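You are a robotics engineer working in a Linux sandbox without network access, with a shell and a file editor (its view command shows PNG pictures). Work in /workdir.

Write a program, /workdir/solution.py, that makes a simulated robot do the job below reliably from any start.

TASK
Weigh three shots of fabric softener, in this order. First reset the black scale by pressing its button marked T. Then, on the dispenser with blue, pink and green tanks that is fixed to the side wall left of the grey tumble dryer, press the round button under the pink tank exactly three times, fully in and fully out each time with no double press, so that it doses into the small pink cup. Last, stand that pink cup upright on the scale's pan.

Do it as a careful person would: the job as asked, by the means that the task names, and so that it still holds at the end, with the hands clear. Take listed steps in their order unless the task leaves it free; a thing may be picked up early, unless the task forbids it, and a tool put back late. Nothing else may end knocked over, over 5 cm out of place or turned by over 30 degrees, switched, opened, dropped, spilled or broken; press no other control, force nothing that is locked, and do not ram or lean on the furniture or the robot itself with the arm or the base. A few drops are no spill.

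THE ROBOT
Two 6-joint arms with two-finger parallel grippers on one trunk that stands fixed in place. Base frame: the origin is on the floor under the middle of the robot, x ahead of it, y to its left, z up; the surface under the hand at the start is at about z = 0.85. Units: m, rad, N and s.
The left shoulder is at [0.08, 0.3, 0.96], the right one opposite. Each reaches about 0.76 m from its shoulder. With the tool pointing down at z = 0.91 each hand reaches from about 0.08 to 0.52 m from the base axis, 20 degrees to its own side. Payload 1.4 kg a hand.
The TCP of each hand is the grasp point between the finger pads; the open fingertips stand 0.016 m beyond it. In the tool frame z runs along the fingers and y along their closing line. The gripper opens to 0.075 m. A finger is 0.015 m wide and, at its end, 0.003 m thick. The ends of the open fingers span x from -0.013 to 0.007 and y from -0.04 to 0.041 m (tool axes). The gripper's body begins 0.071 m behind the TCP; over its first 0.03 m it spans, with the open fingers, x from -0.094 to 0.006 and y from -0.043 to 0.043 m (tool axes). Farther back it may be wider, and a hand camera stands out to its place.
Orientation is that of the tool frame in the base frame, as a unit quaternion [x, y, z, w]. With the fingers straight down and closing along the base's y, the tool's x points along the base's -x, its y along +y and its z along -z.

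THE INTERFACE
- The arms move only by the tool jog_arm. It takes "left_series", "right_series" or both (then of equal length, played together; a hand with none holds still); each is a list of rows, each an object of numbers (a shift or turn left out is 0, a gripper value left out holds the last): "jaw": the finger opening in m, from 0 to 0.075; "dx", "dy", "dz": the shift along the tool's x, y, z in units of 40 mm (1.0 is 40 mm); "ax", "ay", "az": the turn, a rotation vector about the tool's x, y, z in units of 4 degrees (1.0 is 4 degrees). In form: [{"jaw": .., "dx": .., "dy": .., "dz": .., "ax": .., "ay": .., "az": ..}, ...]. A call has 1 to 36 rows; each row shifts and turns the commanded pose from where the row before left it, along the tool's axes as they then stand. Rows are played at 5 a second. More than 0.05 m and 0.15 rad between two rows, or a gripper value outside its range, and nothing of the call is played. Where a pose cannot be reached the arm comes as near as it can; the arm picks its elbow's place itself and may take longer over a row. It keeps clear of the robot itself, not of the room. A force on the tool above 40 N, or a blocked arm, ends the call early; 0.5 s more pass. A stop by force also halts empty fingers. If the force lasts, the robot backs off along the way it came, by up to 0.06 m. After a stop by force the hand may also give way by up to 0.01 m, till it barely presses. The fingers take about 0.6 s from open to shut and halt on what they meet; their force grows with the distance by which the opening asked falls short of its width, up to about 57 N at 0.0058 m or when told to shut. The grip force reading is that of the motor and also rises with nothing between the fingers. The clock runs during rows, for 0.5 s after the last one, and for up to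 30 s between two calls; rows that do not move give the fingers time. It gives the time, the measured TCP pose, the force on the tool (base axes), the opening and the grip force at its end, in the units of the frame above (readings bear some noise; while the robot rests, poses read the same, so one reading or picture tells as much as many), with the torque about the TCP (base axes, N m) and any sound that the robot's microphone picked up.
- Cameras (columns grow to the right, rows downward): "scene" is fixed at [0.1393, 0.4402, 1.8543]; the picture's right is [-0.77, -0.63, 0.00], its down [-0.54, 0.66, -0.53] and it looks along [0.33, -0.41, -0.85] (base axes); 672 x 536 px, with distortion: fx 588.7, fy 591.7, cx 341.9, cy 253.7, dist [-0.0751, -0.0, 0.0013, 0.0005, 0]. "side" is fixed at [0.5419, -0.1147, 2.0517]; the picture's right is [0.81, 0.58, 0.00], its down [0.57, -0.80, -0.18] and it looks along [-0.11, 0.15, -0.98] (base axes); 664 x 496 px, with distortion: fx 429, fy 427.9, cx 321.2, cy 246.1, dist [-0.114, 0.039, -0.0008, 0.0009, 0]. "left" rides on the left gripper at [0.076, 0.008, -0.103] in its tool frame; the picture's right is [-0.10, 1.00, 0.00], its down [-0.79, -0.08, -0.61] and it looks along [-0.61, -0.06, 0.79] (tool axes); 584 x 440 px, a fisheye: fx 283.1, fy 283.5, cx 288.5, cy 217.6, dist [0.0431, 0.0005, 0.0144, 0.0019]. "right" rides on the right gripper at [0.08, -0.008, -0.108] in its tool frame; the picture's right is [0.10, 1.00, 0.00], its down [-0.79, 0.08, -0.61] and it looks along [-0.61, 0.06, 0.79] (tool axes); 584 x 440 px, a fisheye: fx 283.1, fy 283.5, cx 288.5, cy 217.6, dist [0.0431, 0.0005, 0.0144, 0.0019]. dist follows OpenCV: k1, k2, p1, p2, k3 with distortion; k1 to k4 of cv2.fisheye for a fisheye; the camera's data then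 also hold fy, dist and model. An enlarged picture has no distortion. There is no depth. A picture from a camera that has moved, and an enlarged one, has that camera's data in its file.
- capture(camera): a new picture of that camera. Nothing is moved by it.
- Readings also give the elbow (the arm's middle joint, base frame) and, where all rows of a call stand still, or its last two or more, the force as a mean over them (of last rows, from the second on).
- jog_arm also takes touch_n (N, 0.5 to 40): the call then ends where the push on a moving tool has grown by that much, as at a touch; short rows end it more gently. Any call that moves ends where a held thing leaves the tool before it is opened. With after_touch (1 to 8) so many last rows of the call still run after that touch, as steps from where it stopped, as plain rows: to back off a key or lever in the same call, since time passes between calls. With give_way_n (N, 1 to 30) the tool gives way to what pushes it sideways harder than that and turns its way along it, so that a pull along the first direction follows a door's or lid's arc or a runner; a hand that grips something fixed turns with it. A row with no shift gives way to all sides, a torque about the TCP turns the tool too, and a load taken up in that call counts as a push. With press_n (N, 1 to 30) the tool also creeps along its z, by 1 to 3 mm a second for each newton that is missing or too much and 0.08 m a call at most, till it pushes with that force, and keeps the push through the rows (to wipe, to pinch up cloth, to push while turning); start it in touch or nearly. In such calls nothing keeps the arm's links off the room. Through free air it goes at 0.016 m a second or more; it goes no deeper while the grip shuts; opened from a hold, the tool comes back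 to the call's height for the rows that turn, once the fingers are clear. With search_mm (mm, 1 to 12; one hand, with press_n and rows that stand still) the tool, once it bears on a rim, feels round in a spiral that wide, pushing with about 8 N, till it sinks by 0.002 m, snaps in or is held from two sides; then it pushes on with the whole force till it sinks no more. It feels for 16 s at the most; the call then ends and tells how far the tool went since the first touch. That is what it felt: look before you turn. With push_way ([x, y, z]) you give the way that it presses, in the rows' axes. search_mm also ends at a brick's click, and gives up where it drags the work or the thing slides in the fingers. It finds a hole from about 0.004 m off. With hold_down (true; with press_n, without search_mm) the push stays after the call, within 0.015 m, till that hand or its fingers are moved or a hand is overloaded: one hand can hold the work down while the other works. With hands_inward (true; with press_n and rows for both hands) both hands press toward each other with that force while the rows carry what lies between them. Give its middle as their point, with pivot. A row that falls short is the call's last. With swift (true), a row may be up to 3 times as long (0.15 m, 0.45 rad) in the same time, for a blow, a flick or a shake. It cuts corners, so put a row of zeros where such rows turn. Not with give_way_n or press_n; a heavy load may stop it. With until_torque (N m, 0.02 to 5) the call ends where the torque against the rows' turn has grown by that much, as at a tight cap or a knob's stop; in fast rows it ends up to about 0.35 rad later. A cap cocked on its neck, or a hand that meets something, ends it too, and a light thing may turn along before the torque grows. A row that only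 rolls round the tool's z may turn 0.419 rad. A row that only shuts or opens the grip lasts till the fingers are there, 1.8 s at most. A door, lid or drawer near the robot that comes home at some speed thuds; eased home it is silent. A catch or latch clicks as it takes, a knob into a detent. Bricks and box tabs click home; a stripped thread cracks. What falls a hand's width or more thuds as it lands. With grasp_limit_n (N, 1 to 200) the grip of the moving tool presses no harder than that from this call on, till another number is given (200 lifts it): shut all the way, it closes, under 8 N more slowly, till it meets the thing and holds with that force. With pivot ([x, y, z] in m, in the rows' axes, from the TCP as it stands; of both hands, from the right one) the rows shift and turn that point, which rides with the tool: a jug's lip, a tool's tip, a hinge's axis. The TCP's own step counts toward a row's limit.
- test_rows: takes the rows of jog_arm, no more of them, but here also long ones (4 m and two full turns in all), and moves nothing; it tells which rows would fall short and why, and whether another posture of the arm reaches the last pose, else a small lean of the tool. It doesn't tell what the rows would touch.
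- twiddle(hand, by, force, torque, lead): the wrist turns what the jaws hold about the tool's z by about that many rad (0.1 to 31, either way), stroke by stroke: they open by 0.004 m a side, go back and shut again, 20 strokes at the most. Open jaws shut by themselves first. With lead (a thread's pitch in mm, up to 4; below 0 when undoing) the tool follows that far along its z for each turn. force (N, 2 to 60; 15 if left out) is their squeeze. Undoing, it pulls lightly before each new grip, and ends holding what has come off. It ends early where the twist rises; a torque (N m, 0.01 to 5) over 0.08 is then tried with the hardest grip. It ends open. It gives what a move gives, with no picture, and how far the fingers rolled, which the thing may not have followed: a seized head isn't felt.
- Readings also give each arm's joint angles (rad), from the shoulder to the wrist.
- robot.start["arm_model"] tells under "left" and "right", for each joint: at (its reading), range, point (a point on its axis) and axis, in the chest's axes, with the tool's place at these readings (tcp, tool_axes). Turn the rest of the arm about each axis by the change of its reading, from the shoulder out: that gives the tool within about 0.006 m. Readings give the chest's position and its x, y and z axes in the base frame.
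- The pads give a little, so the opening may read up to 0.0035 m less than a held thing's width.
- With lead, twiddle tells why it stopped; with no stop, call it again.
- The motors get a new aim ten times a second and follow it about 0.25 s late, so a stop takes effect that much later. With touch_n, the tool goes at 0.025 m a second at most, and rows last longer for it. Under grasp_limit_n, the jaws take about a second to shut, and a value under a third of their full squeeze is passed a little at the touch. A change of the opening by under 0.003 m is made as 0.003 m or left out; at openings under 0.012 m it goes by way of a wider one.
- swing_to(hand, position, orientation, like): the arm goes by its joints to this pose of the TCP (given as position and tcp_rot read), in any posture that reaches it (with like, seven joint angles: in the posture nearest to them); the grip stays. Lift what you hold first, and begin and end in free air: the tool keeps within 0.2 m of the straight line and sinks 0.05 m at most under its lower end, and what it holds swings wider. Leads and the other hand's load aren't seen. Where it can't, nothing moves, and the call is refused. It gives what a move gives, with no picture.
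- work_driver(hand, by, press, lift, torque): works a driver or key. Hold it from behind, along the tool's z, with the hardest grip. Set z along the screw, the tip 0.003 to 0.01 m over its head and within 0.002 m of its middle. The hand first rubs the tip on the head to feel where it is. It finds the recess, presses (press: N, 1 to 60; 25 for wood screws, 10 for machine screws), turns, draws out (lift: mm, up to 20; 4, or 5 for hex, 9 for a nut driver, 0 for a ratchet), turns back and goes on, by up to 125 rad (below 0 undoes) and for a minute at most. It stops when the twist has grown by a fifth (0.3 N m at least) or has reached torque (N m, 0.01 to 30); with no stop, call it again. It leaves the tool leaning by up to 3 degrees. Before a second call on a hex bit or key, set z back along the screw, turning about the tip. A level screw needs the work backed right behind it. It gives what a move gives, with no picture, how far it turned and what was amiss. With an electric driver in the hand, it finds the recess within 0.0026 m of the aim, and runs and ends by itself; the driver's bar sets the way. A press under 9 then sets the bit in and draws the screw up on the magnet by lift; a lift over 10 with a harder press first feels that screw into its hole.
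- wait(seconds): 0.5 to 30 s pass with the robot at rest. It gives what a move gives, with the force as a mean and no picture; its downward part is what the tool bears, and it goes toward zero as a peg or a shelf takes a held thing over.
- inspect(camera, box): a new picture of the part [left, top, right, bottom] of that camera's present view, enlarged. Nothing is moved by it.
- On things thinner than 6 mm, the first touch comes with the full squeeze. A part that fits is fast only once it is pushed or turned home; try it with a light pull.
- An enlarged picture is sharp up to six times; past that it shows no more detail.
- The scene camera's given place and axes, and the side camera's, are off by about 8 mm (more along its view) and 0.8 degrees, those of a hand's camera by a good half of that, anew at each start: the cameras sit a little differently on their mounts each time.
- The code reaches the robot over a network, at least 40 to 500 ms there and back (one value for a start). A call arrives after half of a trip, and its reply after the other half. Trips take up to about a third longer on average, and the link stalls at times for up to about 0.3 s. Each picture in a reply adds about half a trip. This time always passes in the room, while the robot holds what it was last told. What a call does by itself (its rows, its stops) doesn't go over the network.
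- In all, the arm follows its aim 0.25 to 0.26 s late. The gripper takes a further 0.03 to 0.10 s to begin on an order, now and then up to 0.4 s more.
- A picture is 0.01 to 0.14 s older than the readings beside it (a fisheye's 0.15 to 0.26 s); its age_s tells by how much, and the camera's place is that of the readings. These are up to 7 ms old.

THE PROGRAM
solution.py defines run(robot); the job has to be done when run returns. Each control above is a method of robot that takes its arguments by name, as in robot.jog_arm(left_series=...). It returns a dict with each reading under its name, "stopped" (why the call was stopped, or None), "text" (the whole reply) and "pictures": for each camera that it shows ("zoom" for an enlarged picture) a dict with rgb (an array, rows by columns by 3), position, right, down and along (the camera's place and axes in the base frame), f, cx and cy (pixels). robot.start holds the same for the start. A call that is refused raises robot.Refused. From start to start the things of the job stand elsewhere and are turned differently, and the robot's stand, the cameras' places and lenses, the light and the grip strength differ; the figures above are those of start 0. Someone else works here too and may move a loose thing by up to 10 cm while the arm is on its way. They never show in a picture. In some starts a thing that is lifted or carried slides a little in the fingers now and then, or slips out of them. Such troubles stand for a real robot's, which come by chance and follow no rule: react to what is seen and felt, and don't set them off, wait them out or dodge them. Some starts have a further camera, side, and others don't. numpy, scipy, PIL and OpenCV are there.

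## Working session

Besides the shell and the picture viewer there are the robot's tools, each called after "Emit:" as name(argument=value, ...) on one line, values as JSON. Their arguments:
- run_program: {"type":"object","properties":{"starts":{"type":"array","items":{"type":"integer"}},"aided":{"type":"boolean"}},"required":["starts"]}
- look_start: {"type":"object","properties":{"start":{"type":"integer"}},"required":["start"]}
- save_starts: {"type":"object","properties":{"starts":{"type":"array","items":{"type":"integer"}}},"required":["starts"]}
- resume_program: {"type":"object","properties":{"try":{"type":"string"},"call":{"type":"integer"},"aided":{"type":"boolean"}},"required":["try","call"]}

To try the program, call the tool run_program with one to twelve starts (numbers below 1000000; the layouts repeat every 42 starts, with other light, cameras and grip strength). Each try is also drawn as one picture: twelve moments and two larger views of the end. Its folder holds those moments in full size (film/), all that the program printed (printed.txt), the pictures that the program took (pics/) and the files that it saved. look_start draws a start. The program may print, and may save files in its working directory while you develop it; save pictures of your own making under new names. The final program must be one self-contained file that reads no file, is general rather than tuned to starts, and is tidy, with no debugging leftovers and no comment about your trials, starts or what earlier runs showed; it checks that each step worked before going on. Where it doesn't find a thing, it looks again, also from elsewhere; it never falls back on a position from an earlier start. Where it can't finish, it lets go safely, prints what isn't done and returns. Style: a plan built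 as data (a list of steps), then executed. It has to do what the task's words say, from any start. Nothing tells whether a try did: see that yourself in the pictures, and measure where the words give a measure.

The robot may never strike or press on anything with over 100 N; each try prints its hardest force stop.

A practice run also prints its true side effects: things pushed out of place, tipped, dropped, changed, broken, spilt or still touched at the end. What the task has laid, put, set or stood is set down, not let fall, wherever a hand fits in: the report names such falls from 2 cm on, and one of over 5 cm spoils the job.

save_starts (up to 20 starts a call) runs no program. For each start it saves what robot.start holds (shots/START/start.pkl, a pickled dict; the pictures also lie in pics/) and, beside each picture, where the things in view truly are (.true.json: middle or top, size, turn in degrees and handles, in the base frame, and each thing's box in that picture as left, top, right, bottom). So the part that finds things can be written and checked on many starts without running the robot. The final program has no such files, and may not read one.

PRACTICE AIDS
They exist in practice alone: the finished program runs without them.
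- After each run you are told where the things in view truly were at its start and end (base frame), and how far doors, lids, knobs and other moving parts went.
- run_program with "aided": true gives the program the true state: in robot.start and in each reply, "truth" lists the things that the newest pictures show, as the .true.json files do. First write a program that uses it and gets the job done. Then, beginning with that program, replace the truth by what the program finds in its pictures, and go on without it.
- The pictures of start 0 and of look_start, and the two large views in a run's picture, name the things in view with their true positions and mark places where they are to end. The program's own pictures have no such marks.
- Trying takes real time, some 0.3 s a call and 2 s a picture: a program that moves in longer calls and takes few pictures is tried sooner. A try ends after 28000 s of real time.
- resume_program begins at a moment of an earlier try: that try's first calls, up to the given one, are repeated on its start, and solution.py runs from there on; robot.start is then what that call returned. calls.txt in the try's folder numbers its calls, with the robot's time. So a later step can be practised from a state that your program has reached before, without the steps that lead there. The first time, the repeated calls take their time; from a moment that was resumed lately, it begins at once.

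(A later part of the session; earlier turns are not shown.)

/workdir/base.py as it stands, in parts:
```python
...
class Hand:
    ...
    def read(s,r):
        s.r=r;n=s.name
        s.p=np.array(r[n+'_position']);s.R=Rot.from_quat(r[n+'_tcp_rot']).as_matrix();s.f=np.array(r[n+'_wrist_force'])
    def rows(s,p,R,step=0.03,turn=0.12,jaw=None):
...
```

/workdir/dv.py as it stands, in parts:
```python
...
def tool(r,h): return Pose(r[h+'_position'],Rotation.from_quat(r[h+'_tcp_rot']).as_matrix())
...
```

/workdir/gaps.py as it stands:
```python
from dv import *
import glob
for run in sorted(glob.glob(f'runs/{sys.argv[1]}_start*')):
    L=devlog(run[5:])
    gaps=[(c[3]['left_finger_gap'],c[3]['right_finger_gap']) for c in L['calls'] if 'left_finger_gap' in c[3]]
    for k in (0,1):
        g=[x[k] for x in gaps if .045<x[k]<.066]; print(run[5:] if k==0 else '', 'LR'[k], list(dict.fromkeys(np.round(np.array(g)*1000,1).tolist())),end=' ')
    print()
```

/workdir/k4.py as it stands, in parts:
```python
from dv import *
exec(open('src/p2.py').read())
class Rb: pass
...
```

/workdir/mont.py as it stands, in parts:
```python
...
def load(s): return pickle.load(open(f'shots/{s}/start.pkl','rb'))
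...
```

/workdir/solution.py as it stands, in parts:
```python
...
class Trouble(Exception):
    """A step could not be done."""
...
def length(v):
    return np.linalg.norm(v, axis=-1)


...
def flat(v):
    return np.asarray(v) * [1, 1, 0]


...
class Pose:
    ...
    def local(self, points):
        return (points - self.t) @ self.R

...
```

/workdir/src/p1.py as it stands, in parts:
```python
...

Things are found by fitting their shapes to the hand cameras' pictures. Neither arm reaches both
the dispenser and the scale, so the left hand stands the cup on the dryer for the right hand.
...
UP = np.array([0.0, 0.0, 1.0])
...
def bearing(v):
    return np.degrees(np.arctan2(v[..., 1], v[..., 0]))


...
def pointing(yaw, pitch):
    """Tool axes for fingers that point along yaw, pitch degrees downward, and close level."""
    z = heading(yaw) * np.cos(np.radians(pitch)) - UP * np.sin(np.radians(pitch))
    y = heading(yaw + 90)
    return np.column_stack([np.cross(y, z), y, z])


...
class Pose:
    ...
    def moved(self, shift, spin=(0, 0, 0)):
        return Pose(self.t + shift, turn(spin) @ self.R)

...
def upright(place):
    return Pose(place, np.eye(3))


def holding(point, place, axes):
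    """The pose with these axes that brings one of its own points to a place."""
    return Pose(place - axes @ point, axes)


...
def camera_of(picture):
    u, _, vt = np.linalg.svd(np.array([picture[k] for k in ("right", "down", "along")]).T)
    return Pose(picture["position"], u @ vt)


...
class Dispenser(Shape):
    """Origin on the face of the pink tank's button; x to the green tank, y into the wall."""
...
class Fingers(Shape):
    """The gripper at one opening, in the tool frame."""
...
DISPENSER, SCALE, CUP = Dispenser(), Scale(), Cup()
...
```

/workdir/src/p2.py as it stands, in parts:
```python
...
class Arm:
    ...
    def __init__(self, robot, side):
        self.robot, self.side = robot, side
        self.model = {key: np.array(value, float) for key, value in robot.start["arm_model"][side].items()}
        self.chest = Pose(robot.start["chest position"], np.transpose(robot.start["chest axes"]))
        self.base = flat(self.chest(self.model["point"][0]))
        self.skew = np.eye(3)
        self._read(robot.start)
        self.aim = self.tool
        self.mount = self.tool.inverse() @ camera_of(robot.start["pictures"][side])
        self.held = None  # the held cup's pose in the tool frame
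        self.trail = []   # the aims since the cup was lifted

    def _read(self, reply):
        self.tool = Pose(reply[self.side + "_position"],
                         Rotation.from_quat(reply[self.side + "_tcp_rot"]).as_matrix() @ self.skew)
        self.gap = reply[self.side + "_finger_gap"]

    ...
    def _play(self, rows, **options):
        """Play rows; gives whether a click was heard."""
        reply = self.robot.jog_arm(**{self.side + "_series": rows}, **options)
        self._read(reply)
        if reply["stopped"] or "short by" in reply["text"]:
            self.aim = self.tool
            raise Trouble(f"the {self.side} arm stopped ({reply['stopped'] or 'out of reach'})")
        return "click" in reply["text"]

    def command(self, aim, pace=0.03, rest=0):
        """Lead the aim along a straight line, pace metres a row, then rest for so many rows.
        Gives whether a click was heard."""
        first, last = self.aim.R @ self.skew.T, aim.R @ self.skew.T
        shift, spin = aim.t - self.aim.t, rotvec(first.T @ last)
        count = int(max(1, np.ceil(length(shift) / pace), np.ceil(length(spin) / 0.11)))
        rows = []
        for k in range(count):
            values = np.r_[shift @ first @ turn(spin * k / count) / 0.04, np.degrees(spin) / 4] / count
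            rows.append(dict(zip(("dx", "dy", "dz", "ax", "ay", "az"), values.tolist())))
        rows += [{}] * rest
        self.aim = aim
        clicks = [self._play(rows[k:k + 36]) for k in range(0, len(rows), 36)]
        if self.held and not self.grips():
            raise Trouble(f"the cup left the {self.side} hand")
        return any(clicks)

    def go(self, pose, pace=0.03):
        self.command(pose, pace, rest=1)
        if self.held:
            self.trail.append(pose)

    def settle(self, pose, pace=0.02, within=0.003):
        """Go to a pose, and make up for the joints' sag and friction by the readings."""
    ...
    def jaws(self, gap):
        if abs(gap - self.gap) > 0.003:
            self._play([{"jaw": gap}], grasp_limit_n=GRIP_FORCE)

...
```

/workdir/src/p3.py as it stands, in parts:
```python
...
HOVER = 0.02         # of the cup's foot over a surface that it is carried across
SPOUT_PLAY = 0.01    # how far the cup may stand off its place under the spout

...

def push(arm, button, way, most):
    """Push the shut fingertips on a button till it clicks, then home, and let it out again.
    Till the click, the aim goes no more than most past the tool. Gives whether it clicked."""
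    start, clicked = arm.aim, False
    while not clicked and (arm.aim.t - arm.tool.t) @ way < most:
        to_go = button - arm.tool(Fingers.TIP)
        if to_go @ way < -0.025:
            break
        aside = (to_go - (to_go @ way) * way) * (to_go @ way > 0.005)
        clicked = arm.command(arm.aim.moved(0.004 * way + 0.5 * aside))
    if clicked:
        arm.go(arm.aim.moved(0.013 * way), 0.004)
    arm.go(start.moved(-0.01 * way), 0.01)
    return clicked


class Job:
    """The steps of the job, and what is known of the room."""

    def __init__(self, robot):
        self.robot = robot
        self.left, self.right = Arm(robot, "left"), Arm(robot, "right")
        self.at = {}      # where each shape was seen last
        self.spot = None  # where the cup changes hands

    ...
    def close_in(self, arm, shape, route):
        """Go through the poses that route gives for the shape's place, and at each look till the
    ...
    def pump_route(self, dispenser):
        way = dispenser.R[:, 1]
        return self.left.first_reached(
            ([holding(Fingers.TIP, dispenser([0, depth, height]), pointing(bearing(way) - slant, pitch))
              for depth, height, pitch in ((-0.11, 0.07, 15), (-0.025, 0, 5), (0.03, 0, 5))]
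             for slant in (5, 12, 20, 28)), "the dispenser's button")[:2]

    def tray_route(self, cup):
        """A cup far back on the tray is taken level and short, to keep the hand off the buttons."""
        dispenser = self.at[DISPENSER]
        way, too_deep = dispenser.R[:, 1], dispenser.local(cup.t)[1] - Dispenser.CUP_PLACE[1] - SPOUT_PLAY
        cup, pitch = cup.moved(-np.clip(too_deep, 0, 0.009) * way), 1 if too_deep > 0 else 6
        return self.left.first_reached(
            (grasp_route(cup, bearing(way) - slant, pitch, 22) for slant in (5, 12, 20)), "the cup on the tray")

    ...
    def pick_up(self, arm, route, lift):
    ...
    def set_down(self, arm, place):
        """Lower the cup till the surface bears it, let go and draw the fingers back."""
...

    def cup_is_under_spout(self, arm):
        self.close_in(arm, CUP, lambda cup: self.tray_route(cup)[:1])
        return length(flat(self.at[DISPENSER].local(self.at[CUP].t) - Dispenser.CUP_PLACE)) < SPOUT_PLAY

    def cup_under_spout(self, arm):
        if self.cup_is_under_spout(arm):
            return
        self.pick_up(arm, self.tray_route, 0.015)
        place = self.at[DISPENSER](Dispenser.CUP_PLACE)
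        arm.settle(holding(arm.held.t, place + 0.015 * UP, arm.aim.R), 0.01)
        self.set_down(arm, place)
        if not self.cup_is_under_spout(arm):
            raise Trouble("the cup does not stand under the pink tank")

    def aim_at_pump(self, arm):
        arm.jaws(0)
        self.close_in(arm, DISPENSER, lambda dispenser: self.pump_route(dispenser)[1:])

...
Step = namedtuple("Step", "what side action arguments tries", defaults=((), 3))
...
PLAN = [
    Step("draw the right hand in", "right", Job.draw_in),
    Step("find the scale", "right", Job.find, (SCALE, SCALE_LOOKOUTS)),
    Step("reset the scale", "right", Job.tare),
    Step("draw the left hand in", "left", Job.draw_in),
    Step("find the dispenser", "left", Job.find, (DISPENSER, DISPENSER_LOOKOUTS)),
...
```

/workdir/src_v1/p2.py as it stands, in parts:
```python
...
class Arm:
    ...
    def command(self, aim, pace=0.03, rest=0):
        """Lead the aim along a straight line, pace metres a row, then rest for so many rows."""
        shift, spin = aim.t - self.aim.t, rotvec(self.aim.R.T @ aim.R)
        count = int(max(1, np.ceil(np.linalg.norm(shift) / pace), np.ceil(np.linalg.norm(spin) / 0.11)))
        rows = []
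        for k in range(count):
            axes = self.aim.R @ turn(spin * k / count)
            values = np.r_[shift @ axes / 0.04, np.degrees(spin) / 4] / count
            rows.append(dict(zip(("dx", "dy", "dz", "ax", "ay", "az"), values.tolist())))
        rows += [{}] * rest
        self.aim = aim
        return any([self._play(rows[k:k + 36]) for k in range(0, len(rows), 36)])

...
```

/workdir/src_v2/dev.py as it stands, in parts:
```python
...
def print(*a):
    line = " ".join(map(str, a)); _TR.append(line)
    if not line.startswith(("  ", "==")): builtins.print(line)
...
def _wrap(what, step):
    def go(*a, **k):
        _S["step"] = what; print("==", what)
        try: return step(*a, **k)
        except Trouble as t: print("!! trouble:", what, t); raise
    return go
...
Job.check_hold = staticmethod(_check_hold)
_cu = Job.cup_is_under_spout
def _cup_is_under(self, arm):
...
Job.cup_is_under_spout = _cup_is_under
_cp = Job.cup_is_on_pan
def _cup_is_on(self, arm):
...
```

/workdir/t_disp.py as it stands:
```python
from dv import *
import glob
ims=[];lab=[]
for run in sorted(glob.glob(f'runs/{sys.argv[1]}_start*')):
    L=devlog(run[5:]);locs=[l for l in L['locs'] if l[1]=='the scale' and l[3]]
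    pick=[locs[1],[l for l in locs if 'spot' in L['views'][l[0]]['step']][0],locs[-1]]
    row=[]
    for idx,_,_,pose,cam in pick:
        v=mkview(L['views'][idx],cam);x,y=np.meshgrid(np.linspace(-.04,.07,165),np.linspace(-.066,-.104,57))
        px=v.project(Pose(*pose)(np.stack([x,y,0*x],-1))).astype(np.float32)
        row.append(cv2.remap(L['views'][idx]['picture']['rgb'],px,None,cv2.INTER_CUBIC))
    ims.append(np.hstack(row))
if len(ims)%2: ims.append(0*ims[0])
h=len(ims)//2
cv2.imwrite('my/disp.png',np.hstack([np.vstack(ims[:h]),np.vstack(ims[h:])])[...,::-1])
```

View /workdir/my/disp.png

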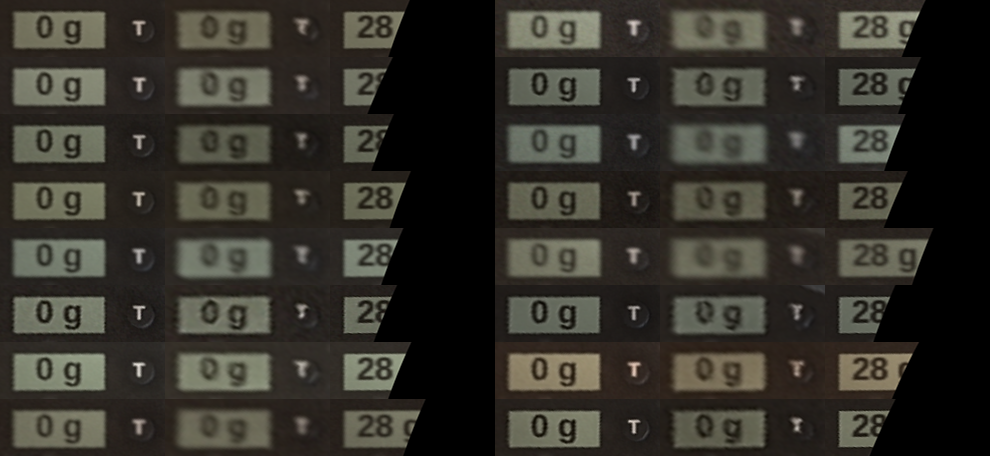

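```bash
cd /workdir && python3 - <<'E'
p=open('src/p2.py').read()
p=p.replace('''        self.held = None  # the held cup's pose in the tool frame
        self.trail = []   # the aims since the cup was lifted
''','''        self.held = None  # the held cup's pose in the tool frame
        self.trail = []   # the aims since the cup was lifted
        self.clicks = 0   # heard while this arm moved
''')
p=p.replace('''        """Play rows; gives whether a click was heard."""
        reply = self.robot.jog_arm(**{self.side + "_series": rows}, **options)
        self._read(reply)
''','''        reply = self.robot.jog_arm(**{self.side + "_series": rows}, **options)
        self._read(reply)
        self.clicks += "click" in reply["text"]
''')
p=p.replace('''        return "click" in reply["text"]
''','')
p=p.replace('''then rest for so many rows.
        Gives whether a click was heard."""''','''then rest for so many rows."""''')
p=p.replace('''        clicks = [self._play(rows[k:k + 36]) for k in range(0, len(rows), 36)]
''','''        for k in range(0, len(rows), 36):
            self._play(rows[k:k + 36])
''')
p=p.replace('''        return any(clicks)
''','')
open('src/p2.py','w').write(p)
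p=open('src/p3.py').read()
old=p[p.index("def push("):p.index("class Job")]
new='''def push(arm, button, way, most):
    """Push the shut fingertips on a button till it clicks, then home, and let it out again.
    Till the click, the aim goes no more than most past the tool. Gives whether it clicked."""
    start, clicks = arm.aim, arm.clicks
    with suppress(Trouble):  # a stop by force only ends the stroke
        while (lead := (arm.aim.t - arm.tool.t) @ way) < most and arm.clicks == clicks:
            to_go = button - arm.tool(Fingers.TIP)
            if to_go @ way < -0.025:
                break
            aside = (to_go - (to_go @ way) * way) * (to_go @ way > 0.005)
            arm.command(arm.aim.moved(0.004 * way + 0.5 * aside))
        if arm.clicks > clicks:
            arm.go(arm.aim.moved(max(0.013, 0.6 * lead) * way), 0.004)
    arm.go(start.moved(-0.01 * way), 0.01)
    return arm.clicks > clicks


'''
p=p.replace(old,new)
open('src/p3.py','w').write(p)
E
cat > src/scen.py <<'E'

# ================= practice-only staged troubles =================
def _shift_on_tray(dx, dy):
    def act(job, arm):
        belief = job.at[CUP]
        job.cup_is_under_spout(arm)
        job.pick_up(arm, job.tray_route, 0.015)
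        place = job.at[DISPENSER](Dispenser.CUP_PLACE + [dx, min(dy, 0), 0])
        arm.settle(holding(arm.held.t, place + 0.015 * UP, arm.aim.R), 0.01)
        job.set_down(arm, place)
        if dy > 0:
            arm.jaws(0); d = job.at[DISPENSER]; ax = pointing(bearing(d.R[:, 1]), 2)
            for y in (-0.045, -0.025 + dy, -0.08):
                arm.settle(holding(Fingers.TIP, place + d.R[:, 1] * y + 0.022 * UP, ax), 0.004)
        job.close_in(arm, DISPENSER, lambda dispenser: job.pump_route(dispenser)[:1])
        job.at[CUP] = belief
    return act
def _belief(shape, shift, yaw=0):
    def act(job, arm): job.at[shape] = job.at[shape].moved(shift, np.radians(yaw) * UP)
    return act
def _spot(along, inward):
    def act(job, arm): job.real = job.spot; job.spot = job.spot + job.at[SCALE].R @ [along, inward, 0]
    return act
def _unspot(job, arm): job.at[CUP] = upright(job.real)
def _slip(job, arm):
    pu, done = Job.pick_up, set()
    def pick(self, arm, route, lift):
        if arm.side in done: return pu(self, arm, route, lift)
        done.add(arm.side); pu(self, arm, route, 0.018); arm._play([{"jaw": 0.075}]); arm.go(arm.aim)
    Job.pick_up = pick
def _noside(job, arm): job.robot.start["pictures"].pop("side", None)
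_SCEN = {
 23: [("have the cup under the pink tank for shot 1", "left", _shift_on_tray(0.09, 0))],
 24: [("have the cup under the pink tank for shot 1", "left", _shift_on_tray(-0.07, 0.03))],
 25: [("stand the cup on the dryer", "left", _shift_on_tray(-0.09, -0.025))],
 27: [("stand the cup on the dryer", "left", _spot(0.08, 0.0)), ("stand the cup on the pan", "right", _unspot)],
 28: [("reset the scale", "right", _belief(SCALE, [-0.07, -0.06, 0], 15)), ("stand the cup on the pan", "right", _belief(SCALE, [0.06, 0.07, 0], -20))],
 29: [("stand the cup on the dryer", "left", _slip)],
 30: [("reset the scale", "right", _noside), ("press the button for shot 3", None, None)],
}
_run2 = run
def run(robot):
    key = tuple(np.round(robot.start["pictures"]["scene"]["position"], 3).tolist())
    for before, side, act in _SCEN.get(_KEYS.get(key), []):
        k = [p.what for p in PLAN].index(before)
        if act: PLAN.insert(k, Step("STAGE", side, _wrap("STAGE", act), (), 1))
        else: del PLAN[k]
    print("staged", _KEYS.get(key)); _run2(robot)
E
python3 - <<'E'
import pickle,numpy as np
K={tuple(np.round(pickle.load(open(f'/workdir/shots/{n}/start.pkl','rb'))['pictures']['scene']['position'],3).tolist()):n for n in range(32)}
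print(len(K));open('/workdir/src/keys.py','w').write('\n_KEYS = '+repr(K)+'\n')
E
cat > build.sh <<'E'
#!/bin/sh
cd /workdir
case "$1" in
final) cat src/p1.py src/p2.py src/p3.py > solution.py;;
staged) cat src/p1.py src/p2.py src/p3.py src/dev.py src/keys.py src/scen.py > solution.py;;
*) cat src/p1.py src/p2.py src/p3.py src/dev.py > solution.py;;
esac
python3 -c "import solution" && wc -l solution.py
E
./build.sh staged
```

```text
32
1219 solution.py
```

Emit:
run_program(starts=[23,24,25,27,28,29,30], aided=true)

```text
start 23: the program ran to its end; ended at 252 s after 198 calls; force stops 0; side effects: none; picture: runs/013_start23/film.png
truly, at the start (base frame, m): powder scale tare button middle [0.544, -0.226, 0.869], slid to -0.0 (shut 0.0, open 0.002); softener dispenser button middle [0.558, 0.303, 1.172], slid to -0.0 (shut 0.0, open 0.005); softener cup middle [0.571, 0.317, 1.03], turned -135.0 degrees; powder scale pan top [0.656, -0.26, 0.868], turned -135.0 degrees; tumble dryer program dial middle [0.403, -0.255, 0.776], turned to 0.0 degrees (shut 0.0, open 315.0); tumble dryer power button middle [0.3, -0.37, 0.76], slid to -0.0 (shut 0.0, open 0.002); powder scale middle [0.643, -0.247, 0.859], turned -135.0 degrees; tumble dryer water tank middle [0.592, -0.184, 0.768], slid to 0.0 (shut 0.0, open 0.2); tumble dryer start button middle [0.225, -0.445, 0.76], slid to -0.0 (shut 0.0, open 0.002); powder cup middle [0.665, -0.467, 0.88], turned -135.0 degrees; dehumidifier button middle [0.233, 0.403, 0.563], slid to -0.0 (shut 0.0, open 0.003); detergent dispenser button middle [0.498, 0.363, 1.172], slid to -0.0 (shut 0.0, open 0.005); dehumidifier plug middle [0.331, 0.642, 0.7], turned -45.0 degrees; soap dispenser button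 middle [0.618, 0.243, 1.172], slid to -0.0 (shut 0.0, open 0.005); hand vacuum middle [0.722, -0.579, 0.926], turned -135.0 degrees; washing machine soap drawer middle [0.164, -0.652, 0.77], slid to 0.0 (shut 0.0, open 0.2)
truly, at the end (base frame, m): powder scale tare button middle [0.544, -0.226, 0.869], slid to -0.0 (shut 0.0, open 0.002); softener dispenser button middle [0.558, 0.303, 1.172], slid to -0.0 (shut 0.0, open 0.005); softener cup middle [0.662, -0.257, 0.898], turned 127.0 degrees; powder scale pan top [0.656, -0.26, 0.868], turned -135.0 degrees; detergent dispenser button middle [0.498, 0.363, 1.172], slid to -0.0 (shut 0.0, open 0.005); soap dispenser button middle [0.618, 0.243, 1.172], slid to -0.0 (shut 0.0, open 0.005); tumble dryer program dial middle [0.403, -0.255, 0.776], turned to 0.0 degrees (shut 0.0, open 315.0); tumble dryer power button middle [0.3, -0.37, 0.76], slid to -0.0 (shut 0.0, open 0.002); powder scale middle [0.643, -0.247, 0.859], turned -135.0 degrees; tumble dryer start button middle [0.225, -0.445, 0.76], slid to -0.0 (shut 0.0, open 0.002); powder cup middle [0.665, -0.467, 0.88], turned -135.0 degrees; tumble dryer water tank middle [0.592, -0.184, 0.768], slid to 0.0 (shut 0.0, open 0.2)
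truly, parts that move: powder scale tare button slides from 0 (shut) to 2 (open) mm: -0 at the start, -0 to 2 on the way, -0 at the end; softener dispenser button slides from 0 (shut) to 5 (open) mm: -0 at the start, -0 to 5 on the way, -0 at the end; tumble dryer program dial turns from 0 (shut) to 315 (open) degrees: 0 at the start, 0 to 0 on the way, 0 at the end; tumble dryer power button slides from 0 (shut) to 2 (open) mm: -0 at the start, -0 to -0 on the way, -0 at the end; tumble dryer water tank slides from 0 (shut) to 200 (open) mm: 0 at the start, 0 to 0 on the way, 0 at the end; tumble dryer start button slides from 0 (shut) to 2 (open) mm: -0 at the start, -0 to -0 on the way, -0 at the end; dehumidifier button slides from 0 (shut) to 3 (open) mm: -0 at the start, -0 to -0 on the way, -0 at the end; detergent dispenser button slides from 0 (shut) to 5 (open) mm: -0 at the start, -0 to -0 on the way, -0 at the end
staged 23
Done: the scale is reset, three shots are dosed and the cup stands on the pan.

start 24: the program ran to its end; ended at 277 s after 208 calls; force stops 0; side effects: none; picture: runs/013_start24/film.png
truly, at the start (base frame, m): powder scale tare button middle [0.544, -0.226, 0.869], slid to -0.0 (shut 0.0, open 0.002); softener dispenser button middle [0.558, 0.303, 1.172], slid to -0.0 (shut 0.0, open 0.005); softener cup middle [0.571, 0.317, 1.03], turned -135.0 degrees; powder scale pan top [0.656, -0.26, 0.868], turned -135.0 degrees; tumble dryer program dial middle [0.403, -0.255, 0.776], turned to 0.0 degrees (shut 0.0, open 315.0); tumble dryer power button middle [0.3, -0.37, 0.76], slid to -0.0 (shut 0.0, open 0.002); powder scale middle [0.643, -0.247, 0.859], turned -135.0 degrees; tumble dryer water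 tank middle [0.592, -0.184, 0.768], slid to 0.0 (shut 0.0, open 0.2); tumble dryer start button middle [0.225, -0.445, 0.76], slid to -0.0 (shut 0.0, open 0.002); powder cup middle [0.665, -0.467, 0.88], turned -135.0 degrees; dehumidifier button middle [0.233, 0.403, 0.563], slid to -0.0 (shut 0.0, open 0.003); detergent dispenser button middle [0.498, 0.363, 1.172], slid to -0.0 (shut 0.0, open 0.005); dehumidifier plug middle [0.331, 0.642, 0.7], turned -45.0 degrees; hand vacuum middle [0.722, -0.579, 0.926], turned -135.0 degrees; soap dispenser button middle [0.618, 0.243, 1.172], slid to -0.0 (shut 0.0, open 0.005); washing machine soap drawer middle [0.164, -0.652, 0.77], slid to 0.0 (shut 0.0, open 0.2)
truly, at the end (base frame, m): powder scale tare button middle [0.544, -0.226, 0.869], slid to -0.0 (shut 0.0, open 0.002); softener dispenser button middle [0.558, 0.303, 1.172], slid to -0.0 (shut 0.0, open 0.005); softener cup middle [0.662, -0.258, 0.898], turned 132.0 degrees; powder scale pan top [0.656, -0.26, 0.868], turned -135.0 degrees; detergent dispenser button middle [0.498, 0.363, 1.172], slid to -0.0 (shut 0.0, open 0.005); soap dispenser button middle [0.618, 0.243, 1.172], slid to -0.0 (shut 0.0, open 0.005); tumble dryer program dial middle [0.403, -0.255, 0.776], turned to 0.0 degrees (shut 0.0, open 315.0); tumble dryer power button middle [0.3, -0.37, 0.76], slid to -0.0 (shut 0.0, open 0.002); powder scale middle [0.643, -0.247, 0.859], turned -135.0 degrees; tumble dryer start button middle [0.225, -0.445, 0.76], slid to -0.0 (shut 0.0, open 0.002); powder cup middle [0.665, -0.467, 0.88], turned -135.0 degrees; tumble dryer water tank middle [0.592, -0.184, 0.768], slid to 0.0 (shut 0.0, open 0.2)
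truly, parts that move: powder scale tare button slides from 0 (shut) to 2 (open) mm: -0 at the start, -0 to 2 on the way, -0 at the end; softener dispenser button slides from 0 (shut) to 5 (open) mm: -0 at the start, -0 to 5 on the way, -0 at the end; tumble dryer program dial turns from 0 (shut) to 315 (open) degrees: 0 at the start, 0 to 0 on the way, 0 at the end; tumble dryer power button slides from 0 (shut) to 2 (open) mm: -0 at the start, -0 to -0 on the way, -0 at the end; tumble dryer water tank slides from 0 (shut) to 200 (open) mm: 0 at the start, 0 to 0 on the way, 0 at the end; tumble dryer start button slides from 0 (shut) to 2 (open) mm: -0 at the start, -0 to -0 on the way, -0 at the end; dehumidifier button slides from 0 (shut) to 3 (open) mm: -0 at the start, -0 to -0 on the way, -0 at the end; detergent dispenser button slides from 0 (shut) to 5 (open) mm: -0 at the start, -0 to -0 on the way, -0 at the end
staged 24
Done: the scale is reset, three shots are dosed and the cup stands on the pan.

start 25: the program ran to its end; ended at 275 s after 226 calls; force stops 0; side effects: none; picture: runs/013_start25/film.png
truly, at the start (base frame, m): powder scale tare button middle [0.544, -0.226, 0.869], slid to -0.0 (shut 0.0, open 0.002); softener dispenser button middle [0.558, 0.303, 1.172], slid to -0.0 (shut 0.0, open 0.005); softener cup middle [0.571, 0.317, 1.03], turned -135.0 degrees; powder scale pan top [0.656, -0.26, 0.868], turned -135.0 degrees; tumble dryer program dial middle [0.403, -0.255, 0.776], turned to 0.0 degrees (shut 0.0, open 315.0); tumble dryer power button middle [0.3, -0.37, 0.76], slid to -0.0 (shut 0.0, open 0.002); tumble dryer water tank middle [0.592, -0.184, 0.768], slid to 0.0 (shut 0.0, open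 0.2); powder scale middle [0.643, -0.247, 0.859], turned -135.0 degrees; tumble dryer start button middle [0.225, -0.445, 0.76], slid to -0.0 (shut 0.0, open 0.002); powder cup middle [0.665, -0.467, 0.88], turned -135.0 degrees; dehumidifier button middle [0.233, 0.403, 0.563], slid to -0.0 (shut 0.0, open 0.003); detergent dispenser button middle [0.498, 0.363, 1.172], slid to -0.0 (shut 0.0, open 0.005); dehumidifier plug middle [0.331, 0.642, 0.7], turned -45.0 degrees; soap dispenser button middle [0.618, 0.243, 1.172], slid to -0.0 (shut 0.0, open 0.005); hand vacuum middle [0.722, -0.579, 0.926], turned -135.0 degrees; washing machine soap drawer middle [0.164, -0.652, 0.77], slid to 0.0 (shut 0.0, open 0.2)
truly, at the end (base frame, m): powder scale tare button middle [0.544, -0.226, 0.869], slid to -0.0 (shut 0.0, open 0.002); softener dispenser button middle [0.558, 0.303, 1.172], slid to -0.0 (shut 0.0, open 0.005); softener cup middle [0.663, -0.258, 0.898], turned 126.0 degrees; powder scale pan top [0.656, -0.26, 0.868], turned -135.0 degrees; detergent dispenser button middle [0.498, 0.363, 1.172], slid to -0.0 (shut 0.0, open 0.005); soap dispenser button middle [0.618, 0.243, 1.172], slid to -0.0 (shut 0.0, open 0.005); tumble dryer program dial middle [0.403, -0.255, 0.776], turned to 0.0 degrees (shut 0.0, open 315.0); tumble dryer power button middle [0.3, -0.37, 0.76], slid to -0.0 (shut 0.0, open 0.002); powder scale middle [0.643, -0.247, 0.859], turned -135.0 degrees; tumble dryer start button middle [0.225, -0.445, 0.76], slid to -0.0 (shut 0.0, open 0.002); powder cup middle [0.665, -0.467, 0.88], turned -135.0 degrees; tumble dryer water tank middle [0.592, -0.184, 0.768], slid to 0.0 (shut 0.0, open 0.2)
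truly, parts that move: powder scale tare button slides from 0 (shut) to 2 (open) mm: -0 at the start, -0 to 2 on the way, -0 at the end; softener dispenser button slides from 0 (shut) to 5 (open) mm: -0 at the start, -0 to 5 on the way, -0 at the end; tumble dryer program dial turns from 0 (shut) to 315 (open) degrees: 0 at the start, 0 to 0 on the way, 0 at the end; tumble dryer power button slides from 0 (shut) to 2 (open) mm: -0 at the start, -0 to -0 on the way, -0 at the end; tumble dryer water tank slides from 0 (shut) to 200 (open) mm: 0 at the start, 0 to 0 on the way, 0 at the end; tumble dryer start button slides from 0 (shut) to 2 (open) mm: -0 at the start, -0 to -0 on the way, -0 at the end; dehumidifier button slides from 0 (shut) to 3 (open) mm: -0 at the start, -0 to -0 on the way, -0 at the end; detergent dispenser button slides from 0 (shut) to 5 (open) mm: -0 at the start, -0 to -0 on the way, -0 at the end
staged 25
!! trouble: stand the cup on the dryer the cup does not stand under the pink tank
Done: the scale is reset, three shots are dosed and the cup stands on the pan.

start 27: the program ran to its end; ended at 209 s after 139 calls; force stops 0; side effects: none; picture: runs/013_start27/film.png
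truly, at the start (base frame, m): powder scale tare button middle [0.544, -0.226, 0.869], slid to -0.0 (shut 0.0, open 0.002); softener dispenser button middle [0.558, 0.303, 1.172], slid to -0.0 (shut 0.0, open 0.005); softener cup middle [0.571, 0.317, 1.03], turned -135.0 degrees; powder scale pan top [0.656, -0.26, 0.868], turned -135.0 degrees; tumble dryer program dial middle [0.403, -0.255, 0.776], turned to 0.0 degrees (shut 0.0, open 315.0); tumble dryer power button middle [0.3, -0.37, 0.76], slid to -0.0 (shut 0.0, open 0.002); powder scale middle [0.643, -0.247, 0.859], turned -135.0 degrees; tumble dryer water tank middle [0.592, -0.184, 0.768], slid to 0.0 (shut 0.0, open 0.2); tumble dryer start button middle [0.225, -0.445, 0.76], slid to -0.0 (shut 0.0, open 0.002); powder cup middle [0.665, -0.467, 0.88], turned -135.0 degrees; dehumidifier button middle [0.233, 0.403, 0.563], slid to -0.0 (shut 0.0, open 0.003); detergent dispenser button middle [0.498, 0.363, 1.172], slid to -0.0 (shut 0.0, open 0.005); dehumidifier plug middle [0.331, 0.642, 0.7], turned -45.0 degrees; hand vacuum middle [0.722, -0.579, 0.926], turned -135.0 degrees; soap dispenser button middle [0.618, 0.243, 1.172], slid to -0.0 (shut 0.0, open 0.005); washing machine soap drawer middle [0.164, -0.652, 0.77], slid to 0.0 (shut 0.0, open 0.2)
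truly, at the end (base frame, m): powder scale tare button middle [0.544, -0.226, 0.869], slid to -0.0 (shut 0.0, open 0.002); softener dispenser button middle [0.558, 0.303, 1.172], slid to -0.0 (shut 0.0, open 0.005); softener cup middle [0.663, -0.258, 0.898], turned 134.0 degrees; powder scale pan top [0.656, -0.26, 0.868], turned -135.0 degrees; detergent dispenser button middle [0.498, 0.363, 1.172], slid to -0.0 (shut 0.0, open 0.005); soap dispenser button middle [0.618, 0.243, 1.172], slid to -0.0 (shut 0.0, open 0.005); tumble dryer program dial middle [0.403, -0.255, 0.776], turned to 0.0 degrees (shut 0.0, open 315.0); tumble dryer power button middle [0.3, -0.37, 0.76], slid to -0.0 (shut 0.0, open 0.002); powder scale middle [0.643, -0.247, 0.859], turned -135.0 degrees; tumble dryer start button middle [0.225, -0.445, 0.76], slid to -0.0 (shut 0.0, open 0.002); powder cup middle [0.665, -0.467, 0.88], turned -135.0 degrees; tumble dryer water tank middle [0.592, -0.184, 0.768], slid to 0.0 (shut 0.0, open 0.2)
truly, parts that move: powder scale tare button slides from 0 (shut) to 2 (open) mm: -0 at the start, -0 to 2 on the way, -0 at the end; softener dispenser button slides from 0 (shut) to 5 (open) mm: -0 at the start, -0 to 5 on the way, -0 at the end; tumble dryer program dial turns from 0 (shut) to 315 (open) degrees: 0 at the start, 0 to 0 on the way, 0 at the end; tumble dryer power button slides from 0 (shut) to 2 (open) mm: -0 at the start, -0 to -0 on the way, -0 at the end; tumble dryer water tank slides from 0 (shut) to 200 (open) mm: 0 at the start, 0 to 0 on the way, 0 at the end; tumble dryer start button slides from 0 (shut) to 2 (open) mm: -0 at the start, -0 to -0 on the way, -0 at the end; dehumidifier button slides from 0 (shut) to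 3 (open) mm: -0 at the start, -0 to -0 on the way, -0 at the end; detergent dispenser button slides from 0 (shut) to 5 (open) mm: -0 at the start, -0 to -0 on the way, -0 at the end
staged 27
Done: the scale is reset, three shots are dosed and the cup stands on the pan.

start 28: the program ran to its end; ended at 175 s after 147 calls; force stops 0; side effects: none; picture: runs/013_start28/film.png
truly, at the start (base frame, m): powder scale tare button middle [0.544, -0.226, 0.869], slid to -0.0 (shut 0.0, open 0.002); softener dispenser button middle [0.558, 0.303, 1.172], slid to -0.0 (shut 0.0, open 0.005); softener cup middle [0.571, 0.317, 1.03], turned -135.0 degrees; powder scale pan top [0.656, -0.26, 0.868], turned -135.0 degrees; tumble dryer program dial middle [0.403, -0.255, 0.776], turned to 0.0 degrees (shut 0.0, open 315.0); tumble dryer power button middle [0.3, -0.37, 0.76], slid to -0.0 (shut 0.0, open 0.002); powder scale middle [0.643, -0.247, 0.859], turned -135.0 degrees; tumble dryer water tank middle [0.592, -0.184, 0.768], slid to 0.0 (shut 0.0, open 0.2); tumble dryer start button middle [0.225, -0.445, 0.76], slid to -0.0 (shut 0.0, open 0.002); powder cup middle [0.665, -0.467, 0.88], turned -135.0 degrees; dehumidifier button middle [0.233, 0.403, 0.563], slid to -0.0 (shut 0.0, open 0.003); detergent dispenser button middle [0.498, 0.363, 1.172], slid to -0.0 (shut 0.0, open 0.005); dehumidifier plug middle [0.331, 0.642, 0.7], turned -45.0 degrees; soap dispenser button middle [0.618, 0.243, 1.172], slid to -0.0 (shut 0.0, open 0.005); hand vacuum middle [0.722, -0.579, 0.926], turned -135.0 degrees; washing machine soap drawer middle [0.164, -0.652, 0.77], slid to 0.0 (shut 0.0, open 0.2)
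truly, at the end (base frame, m): powder scale tare button middle [0.544, -0.226, 0.869], slid to -0.0 (shut 0.0, open 0.002); softener dispenser button middle [0.558, 0.303, 1.172], slid to -0.0 (shut 0.0, open 0.005); softener cup middle [0.661, -0.26, 0.898], turned 126.0 degrees; powder scale pan top [0.656, -0.26, 0.868], turned -135.0 degrees; detergent dispenser button middle [0.498, 0.363, 1.172], slid to -0.0 (shut 0.0, open 0.005); soap dispenser button middle [0.618, 0.243, 1.172], slid to -0.0 (shut 0.0, open 0.005); tumble dryer program dial middle [0.403, -0.255, 0.776], turned to 0.0 degrees (shut 0.0, open 315.0); tumble dryer power button middle [0.3, -0.37, 0.76], slid to -0.0 (shut 0.0, open 0.002); powder scale middle [0.643, -0.247, 0.859], turned -135.0 degrees; tumble dryer start button middle [0.225, -0.445, 0.76], slid to -0.0 (shut 0.0, open 0.002); powder cup middle [0.665, -0.467, 0.88], turned -135.0 degrees; tumble dryer water tank middle [0.592, -0.184, 0.768], slid to 0.0 (shut 0.0, open 0.2)
truly, parts that move: powder scale tare button slides from 0 (shut) to 2 (open) mm: -0 at the start, -0 to 2 on the way, -0 at the end; softener dispenser button slides from 0 (shut) to 5 (open) mm: -0 at the start, -0 to 5 on the way, -0 at the end; tumble dryer program dial turns from 0 (shut) to 315 (open) degrees: 0 at the start, 0 to 0 on the way, 0 at the end; tumble dryer power button slides from 0 (shut) to 2 (open) mm: -0 at the start, -0 to -0 on the way, -0 at the end; tumble dryer water tank slides from 0 (shut) to 200 (open) mm: 0 at the start, 0 to 0 on the way, 0 at the end; tumble dryer start button slides from 0 (shut) to 2 (open) mm: -0 at the start, -0 to -0 on the way, -0 at the end; dehumidifier button slides from 0 (shut) to 3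 (open) mm: -0 at the start, -0 to -0 on the way, -0 at the end; detergent dispenser button slides from 0 (shut) to 5 (open) mm: -0 at the start, -0 to -0 on the way, -0 at the end
staged 28
Done: the scale is reset, three shots are dosed and the cup stands on the pan.

start 29: the program ran to its end; ended at 198 s after 166 calls; force stops 0; side effects: none; picture: runs/013_start29/film.png
truly, at the start (base frame, m): powder scale tare button middle [0.544, -0.226, 0.869], slid to -0.0 (shut 0.0, open 0.002); softener dispenser button middle [0.558, 0.303, 1.172], slid to -0.0 (shut 0.0, open 0.005); softener cup middle [0.571, 0.317, 1.03], turned -135.0 degrees; powder scale pan top [0.656, -0.26, 0.868], turned -135.0 degrees; tumble dryer program dial middle [0.403, -0.255, 0.776], turned to 0.0 degrees (shut 0.0, open 315.0); tumble dryer power button middle [0.3, -0.37, 0.76], slid to -0.0 (shut 0.0, open 0.002); powder scale middle [0.643, -0.247, 0.859], turned -135.0 degrees; tumble dryer water tank middle [0.592, -0.184, 0.768], slid to 0.0 (shut 0.0, open 0.2); tumble dryer start button middle [0.225, -0.445, 0.76], slid to -0.0 (shut 0.0, open 0.002); powder cup middle [0.665, -0.467, 0.88], turned -135.0 degrees; dehumidifier button middle [0.233, 0.403, 0.563], slid to -0.0 (shut 0.0, open 0.003); detergent dispenser button middle [0.498, 0.363, 1.172], slid to -0.0 (shut 0.0, open 0.005); dehumidifier plug middle [0.331, 0.642, 0.7], turned -45.0 degrees; hand vacuum middle [0.722, -0.579, 0.926], turned -135.0 degrees; soap dispenser button middle [0.618, 0.243, 1.172], slid to -0.0 (shut 0.0, open 0.005); washing machine soap drawer middle [0.164, -0.652, 0.77], slid to 0.0 (shut 0.0, open 0.2)
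truly, at the end (base frame, m): powder scale tare button middle [0.544, -0.226, 0.869], slid to -0.0 (shut 0.0, open 0.002); softener dispenser button middle [0.558, 0.303, 1.172], slid to -0.0 (shut 0.0, open 0.005); softener cup middle [0.662, -0.258, 0.898], turned 101.0 degrees; powder scale pan top [0.656, -0.26, 0.868], turned -135.0 degrees; detergent dispenser button middle [0.498, 0.363, 1.172], slid to -0.0 (shut 0.0, open 0.005); soap dispenser button middle [0.618, 0.243, 1.172], slid to -0.0 (shut 0.0, open 0.005); tumble dryer program dial middle [0.403, -0.255, 0.776], turned to 0.0 degrees (shut 0.0, open 315.0); tumble dryer power button middle [0.3, -0.37, 0.76], slid to -0.0 (shut 0.0, open 0.002); powder scale middle [0.643, -0.247, 0.859], turned -135.0 degrees; tumble dryer start button middle [0.225, -0.445, 0.76], slid to -0.0 (shut 0.0, open 0.002); powder cup middle [0.665, -0.467, 0.88], turned -135.0 degrees; tumble dryer water tank middle [0.592, -0.184, 0.768], slid to 0.0 (shut 0.0, open 0.2)
truly, parts that move: powder scale tare button slides from 0 (shut) to 2 (open) mm: -0 at the start, -0 to 2 on the way, -0 at the end; softener dispenser button slides from 0 (shut) to 5 (open) mm: -0 at the start, -0 to 5 on the way, -0 at the end; tumble dryer program dial turns from 0 (shut) to 315 (open) degrees: 0 at the start, 0 to 0 on the way, 0 at the end; tumble dryer power button slides from 0 (shut) to 2 (open) mm: -0 at the start, -0 to -0 on the way, -0 at the end; tumble dryer water tank slides from 0 (shut) to 200 (open) mm: 0 at the start, 0 to 0 on the way, 0 at the end; tumble dryer start button slides from 0 (shut) to 2 (open) mm: -0 at the start, -0 to -0 on the way, -0 at the end; dehumidifier button slides from 0 (shut) to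 3 (open) mm: -0 at the start, -0 to -0 on the way, -0 at the end; detergent dispenser button slides from 0 (shut) to 5 (open) mm: -0 at the start, -0 to -0 on the way, -0 at the end
staged 29
!! trouble: stand the cup on the dryer the cup left the left hand
!! trouble: stand the cup on the pan the cup left the right hand
Done: the scale is reset, three shots are dosed and the cup stands on the pan.

start 30: the program ran to its end; ended at 159 s after 124 calls; force stops 0; side effects: dosing softener was pressed out of turn; picture: runs/013_start30/film.png
truly, at the start (base frame, m): powder scale tare button middle [0.544, -0.226, 0.869], slid to -0.0 (shut 0.0, open 0.002); softener dispenser button middle [0.558, 0.303, 1.172], slid to -0.0 (shut 0.0, open 0.005); softener cup middle [0.571, 0.317, 1.03], turned -135.0 degrees; powder scale pan top [0.656, -0.26, 0.868], turned -135.0 degrees; tumble dryer program dial middle [0.403, -0.255, 0.776], turned to 0.0 degrees (shut 0.0, open 315.0); tumble dryer power button middle [0.3, -0.37, 0.76], slid to -0.0 (shut 0.0, open 0.002); powder scale middle [0.643, -0.247, 0.859], turned -135.0 degrees; tumble dryer water tank middle [0.592, -0.184, 0.768], slid to 0.0 (shut 0.0, open 0.2); tumble dryer start button middle [0.225, -0.445, 0.76], slid to -0.0 (shut 0.0, open 0.002); powder cup middle [0.665, -0.467, 0.88], turned -135.0 degrees; dehumidifier button middle [0.233, 0.403, 0.563], slid to -0.0 (shut 0.0, open 0.003); detergent dispenser button middle [0.498, 0.363, 1.172], slid to -0.0 (shut 0.0, open 0.005); dehumidifier plug middle [0.331, 0.642, 0.7], turned -45.0 degrees; soap dispenser button middle [0.618, 0.243, 1.172], slid to -0.0 (shut 0.0, open 0.005); hand vacuum middle [0.722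, -0.579, 0.926], turned -135.0 degrees; washing machine soap drawer middle [0.164, -0.652, 0.77], slid to 0.0 (shut 0.0, open 0.2)
truly, at the end (base frame, m): powder scale tare button middle [0.544, -0.226, 0.869], slid to -0.0 (shut 0.0, open 0.002); softener dispenser button middle [0.558, 0.303, 1.172], slid to -0.0 (shut 0.0, open 0.005); softener cup middle [0.66, -0.258, 0.898], turned 134.0 degrees; powder scale pan top [0.656, -0.26, 0.868], turned -135.0 degrees; detergent dispenser button middle [0.498, 0.363, 1.172], slid to -0.0 (shut 0.0, open 0.005); soap dispenser button middle [0.618, 0.243, 1.172], slid to -0.0 (shut 0.0, open 0.005); tumble dryer program dial middle [0.403, -0.255, 0.776], turned to 0.0 degrees (shut 0.0, open 315.0); tumble dryer power button middle [0.3, -0.37, 0.76], slid to -0.0 (shut 0.0, open 0.002); powder scale middle [0.643, -0.247, 0.859], turned -135.0 degrees; tumble dryer start button middle [0.225, -0.445, 0.76], slid to -0.0 (shut 0.0, open 0.002); powder cup middle [0.665, -0.467, 0.88], turned -135.0 degrees; tumble dryer water tank middle [0.592, -0.184, 0.768], slid to 0.0 (shut 0.0, open 0.2)
truly, parts that move: powder scale tare button slides from 0 (shut) to 2 (open) mm: -0 at the start, -0 to 2 on the way, -0 at the end; softener dispenser button slides from 0 (shut) to 5 (open) mm: -0 at the start, -0 to 5 on the way, -0 at the end; tumble dryer program dial turns from 0 (shut) to 315 (open) degrees: 0 at the start, 0 to 0 on the way, 0 at the end; tumble dryer power button slides from 0 (shut) to 2 (open) mm: -0 at the start, -0 to -0 on the way, -0 at the end; tumble dryer water tank slides from 0 (shut) to 200 (open) mm: 0 at the start, 0 to 0 on the way, 0 at the end; tumble dryer start button slides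 from 0 (shut) to 2 (open) mm: -0 at the start, -0 to -0 on the way, -0 at the end; dehumidifier button slides from 0 (shut) to 3 (open) mm: -0 at the start, -0 to -0 on the way, -0 at the end; detergent dispenser button slides from 0 (shut) to 5 (open) mm: -0 at the start, -0 to -0 on the way, -0 at the end
staged 30
Done: the scale is reset, three shots are dosed and the cup stands on the pan.
```

```bash
cd /workdir && python3 t_disp.py 013 && grep -E "^==|!!|spout off|NOT FOUND" runs/013_start25/trace.txt | sed -n '/STAGE/,$p' | cut -c1-120; for s in 23 24 29; do echo $s; grep -E "spout off|NOT FOUND" runs/013_start$s/trace.txt | tr -s ' ' | tr '\n' ';' | cut -c1-420; echo; done; grep -c "NOT FOUND" runs/013_start2[78]/trace.txt; python3 gaps.py 013
```

```text
== STAGE
      spout off [-0.2 -0.6  1.1] True
== stand the cup on the dryer
      spout off [-81.8 -39.6   1.9] False
      spout off [7.5 6.7 1.2] False
!! trouble: stand the cup on the dryer the cup does not stand under the pink tank
== stand the cup on the dryer
      spout off [7.5 6.9 1.2] False
      spout off [4.2 5.6 1.1] True
== take the left hand clear
== stand the cup on the pan
== take the right hand clear
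23
 spout off [-0.1 0.7 0.9] True; spout off [92.5 6.5 1.2] False; spout off [2.6 2.2 1. ] True; spout off [2.5 2.3 0.9] True; spout off [2.6 3. 0.9] True; spout off [2.5 3.1 0.9] True;

24
 spout off [-0.3 -0.5 1. ] True; spout off [-61.9 26.6 1.2] False; spout off [2.2 5.3 1. ] True; spout off [2.1 6.9 0.9] True; spout off [2.2 6.8 0.9] True; spout off [2.1 5.7 1.1] True;

29
 spout off [-0.3 0.5 1. ] True; spout off [-0.4 -0.2 1.1] True; spout off [-0.3 -0.2 1.1] True; spout off [-0.2 0.4 0.9] True; spout off [ 0.4 -8.5 0.7] True;

runs/013_start27/trace.txt:0
runs/013_start28/trace.txt:0
013_start23 L [56.6, 57.0, 55.9]  R [57.7, 57.3] 
013_start24 L [55.0, 56.0, 55.8, 56.5]  R [57.8, 57.5] 
013_start25 L [56.8, 56.6, 57.0, 56.1, 55.4, 55.0, 54.7]  R [58.0] 
013_start27 L [56.6, 56.7, 55.9]  R [57.7] 
013_start28 L [56.8, 56.4, 55.2]  R [58.4] 
013_start29 L [56.7, 58.6]  R [56.9, 57.5] 
013_start30 L [56.4]  R [57.7, 57.3] 
```

View /workdir/my/disp.png

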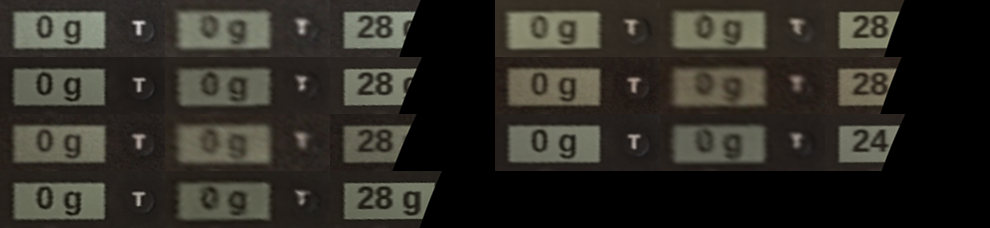

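```bash
cd /workdir && grep -h "      hold" runs/013_start2[578]/trace.txt | cut -c1-90; python3 - <<'E'
p=open('src/p3.py').read()
old=p[p.index("    def cup_is_under_spout"):p.index("    def aim_at_pump")]
new='''    def off_spout(self, arm):
        """The shift of the cup from its place under the spout, from one picture of both."""
        self.close_in(arm, CUP, lambda cup: self.tray_route(cup)[:1])
        return flat(self.at[CUP].t - self.at[DISPENSER](Dispenser.CUP_PLACE))

    def cup_under_spout(self, arm):
        off = self.off_spout(arm)
        if length(off) < SPOUT_PLAY:
            return
        self.pick_up(arm, self.tray_route, TRAY_HOVER)
        place = self.at[CUP].t - off
        arm.settle(holding(arm.held.t, place + TRAY_HOVER * UP, arm.aim.R), 0.01)
        self.set_down(arm, place)
        if length(self.off_spout(arm)) > SPOUT_PLAY:
            raise Trouble("the cup does not stand under the pink tank")

'''
p=p.replace(old,new)
p=p.replace("self.pick_up(arm, self.tray_route, 0.015)","self.pick_up(arm, self.tray_route, TRAY_HOVER)")
p=p.replace('''SPOUT_PLAY = 0.01 ''','''TRAY_HOVER = 0.015   # the same under the spouts
SPOUT_PLAY = 0.01 ''')
open('src/p3.py','w').write(p)
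d=open('src/dev.py').read()
old=d[d.index("_cu = Job.cup_is_under_spout"):d.index("_cp = Job")]
d=d.replace(old,'''_cu = Job.off_spout
def _off_spout(self, arm):
    off = _cu(self, arm); print("      spout off", ((self.at[DISPENSER].local(self.at[CUP].t) - Dispenser.CUP_PLACE) * 1000).round(1), length(off) < SPOUT_PLAY); return off
Job.off_spout = _off_spout
''')
open('src/dev.py','w').write(d)
s=open('src/scen.py').read().replace("job.cup_is_under_spout(arm)","job.off_spout(arm)")
open('src/scen.py','w').write(s)
E
./build.sh final; cat > lint.py <<'E'
import ast,re,collections
s=open('solution.py').read();t=ast.parse(s)
words=collections.Counter(re.findall(r'\w+',s))
names=set()
for n in ast.walk(t):
    if isinstance(n,(ast.FunctionDef,ast.ClassDef)): names.add(n.name)
    if isinstance(n,ast.Name) and isinstance(n.ctx,ast.Store): names.add(n.id)
    if isinstance(n,ast.Attribute) and isinstance(n.ctx,ast.Store): names.add(n.attr)
    if isinstance(n,ast.alias): names.add(n.asname or n.name)
print('once',[n for n in names if words[n]<2])
for f in ast.walk(t):
    if isinstance(f,ast.FunctionDef):
        loads={n.id for n in ast.walk(f) if isinstance(n,ast.Name) and isinstance(n.ctx,ast.Load)}
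        st={n.id for n in ast.walk(f) if isinstance(n,ast.Name) and isinstance(n.ctx,ast.Store)}|{a.arg for a in f.args.args}
        if st-loads-{'_','self'}: print(f.name,st-loads-{'_','self'})
for i,l in enumerate(s.split('\n'),1):
    if len(l)>110: print(i,len(l),l.strip()[:60])
E
python3 lint.py
```

```text
      hold [35.1  0.4  2. ] change [-6.7  0.4 -1.9] lean [-0.6 -0.2]
      hold [34.   0.3 28. ] change [-0.   0.3  0.3] lean [0.  0.7]
      hold [34.2  0.2 28. ] change [ 0.1 -0.  -0. ] lean [0.5 0. ]
      hold [41.5 -3.7  6.5] change [-2.2 -3.7  1.3] lean [-1.6  3.3]
      hold [30.5  1.3 28.1] change [-0.8  1.3  0.8] lean [ 0.7 -0.5]
      hold [29.2  1.3 28.2] change [-1.3  0.   0.1] lean [ 1.5 -4.6]
      hold [41.8  1.2  7.7] change [-1.8  1.2  3. ] lean [ 0.6 -0.6]
      hold [36.5 -1.4 24.3] change [-0.4 -1.4  0.7] lean [-1.4  0.2]
      hold [36.5 -1.5 24.3] change [-0.1 -0.   0. ] lean [-0.8 -1.3]
1071 solution.py
once ['__matmul__', 'run', '__call__']
edges {'eye'}
513 112 log, clear = top_view(view, scale, along[..., None] * headin
536 113 if clear.all() and np.ptp(log @ LIGHT) < 0.5 and np.abs((log
846 112 (grasp_route(cup, bearing(way) - slant, pitch, 22) for slant
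927 114 arm.go(Pose(arm.base + 0.19 * heading(arm.azimuth(arm.tool.t
```

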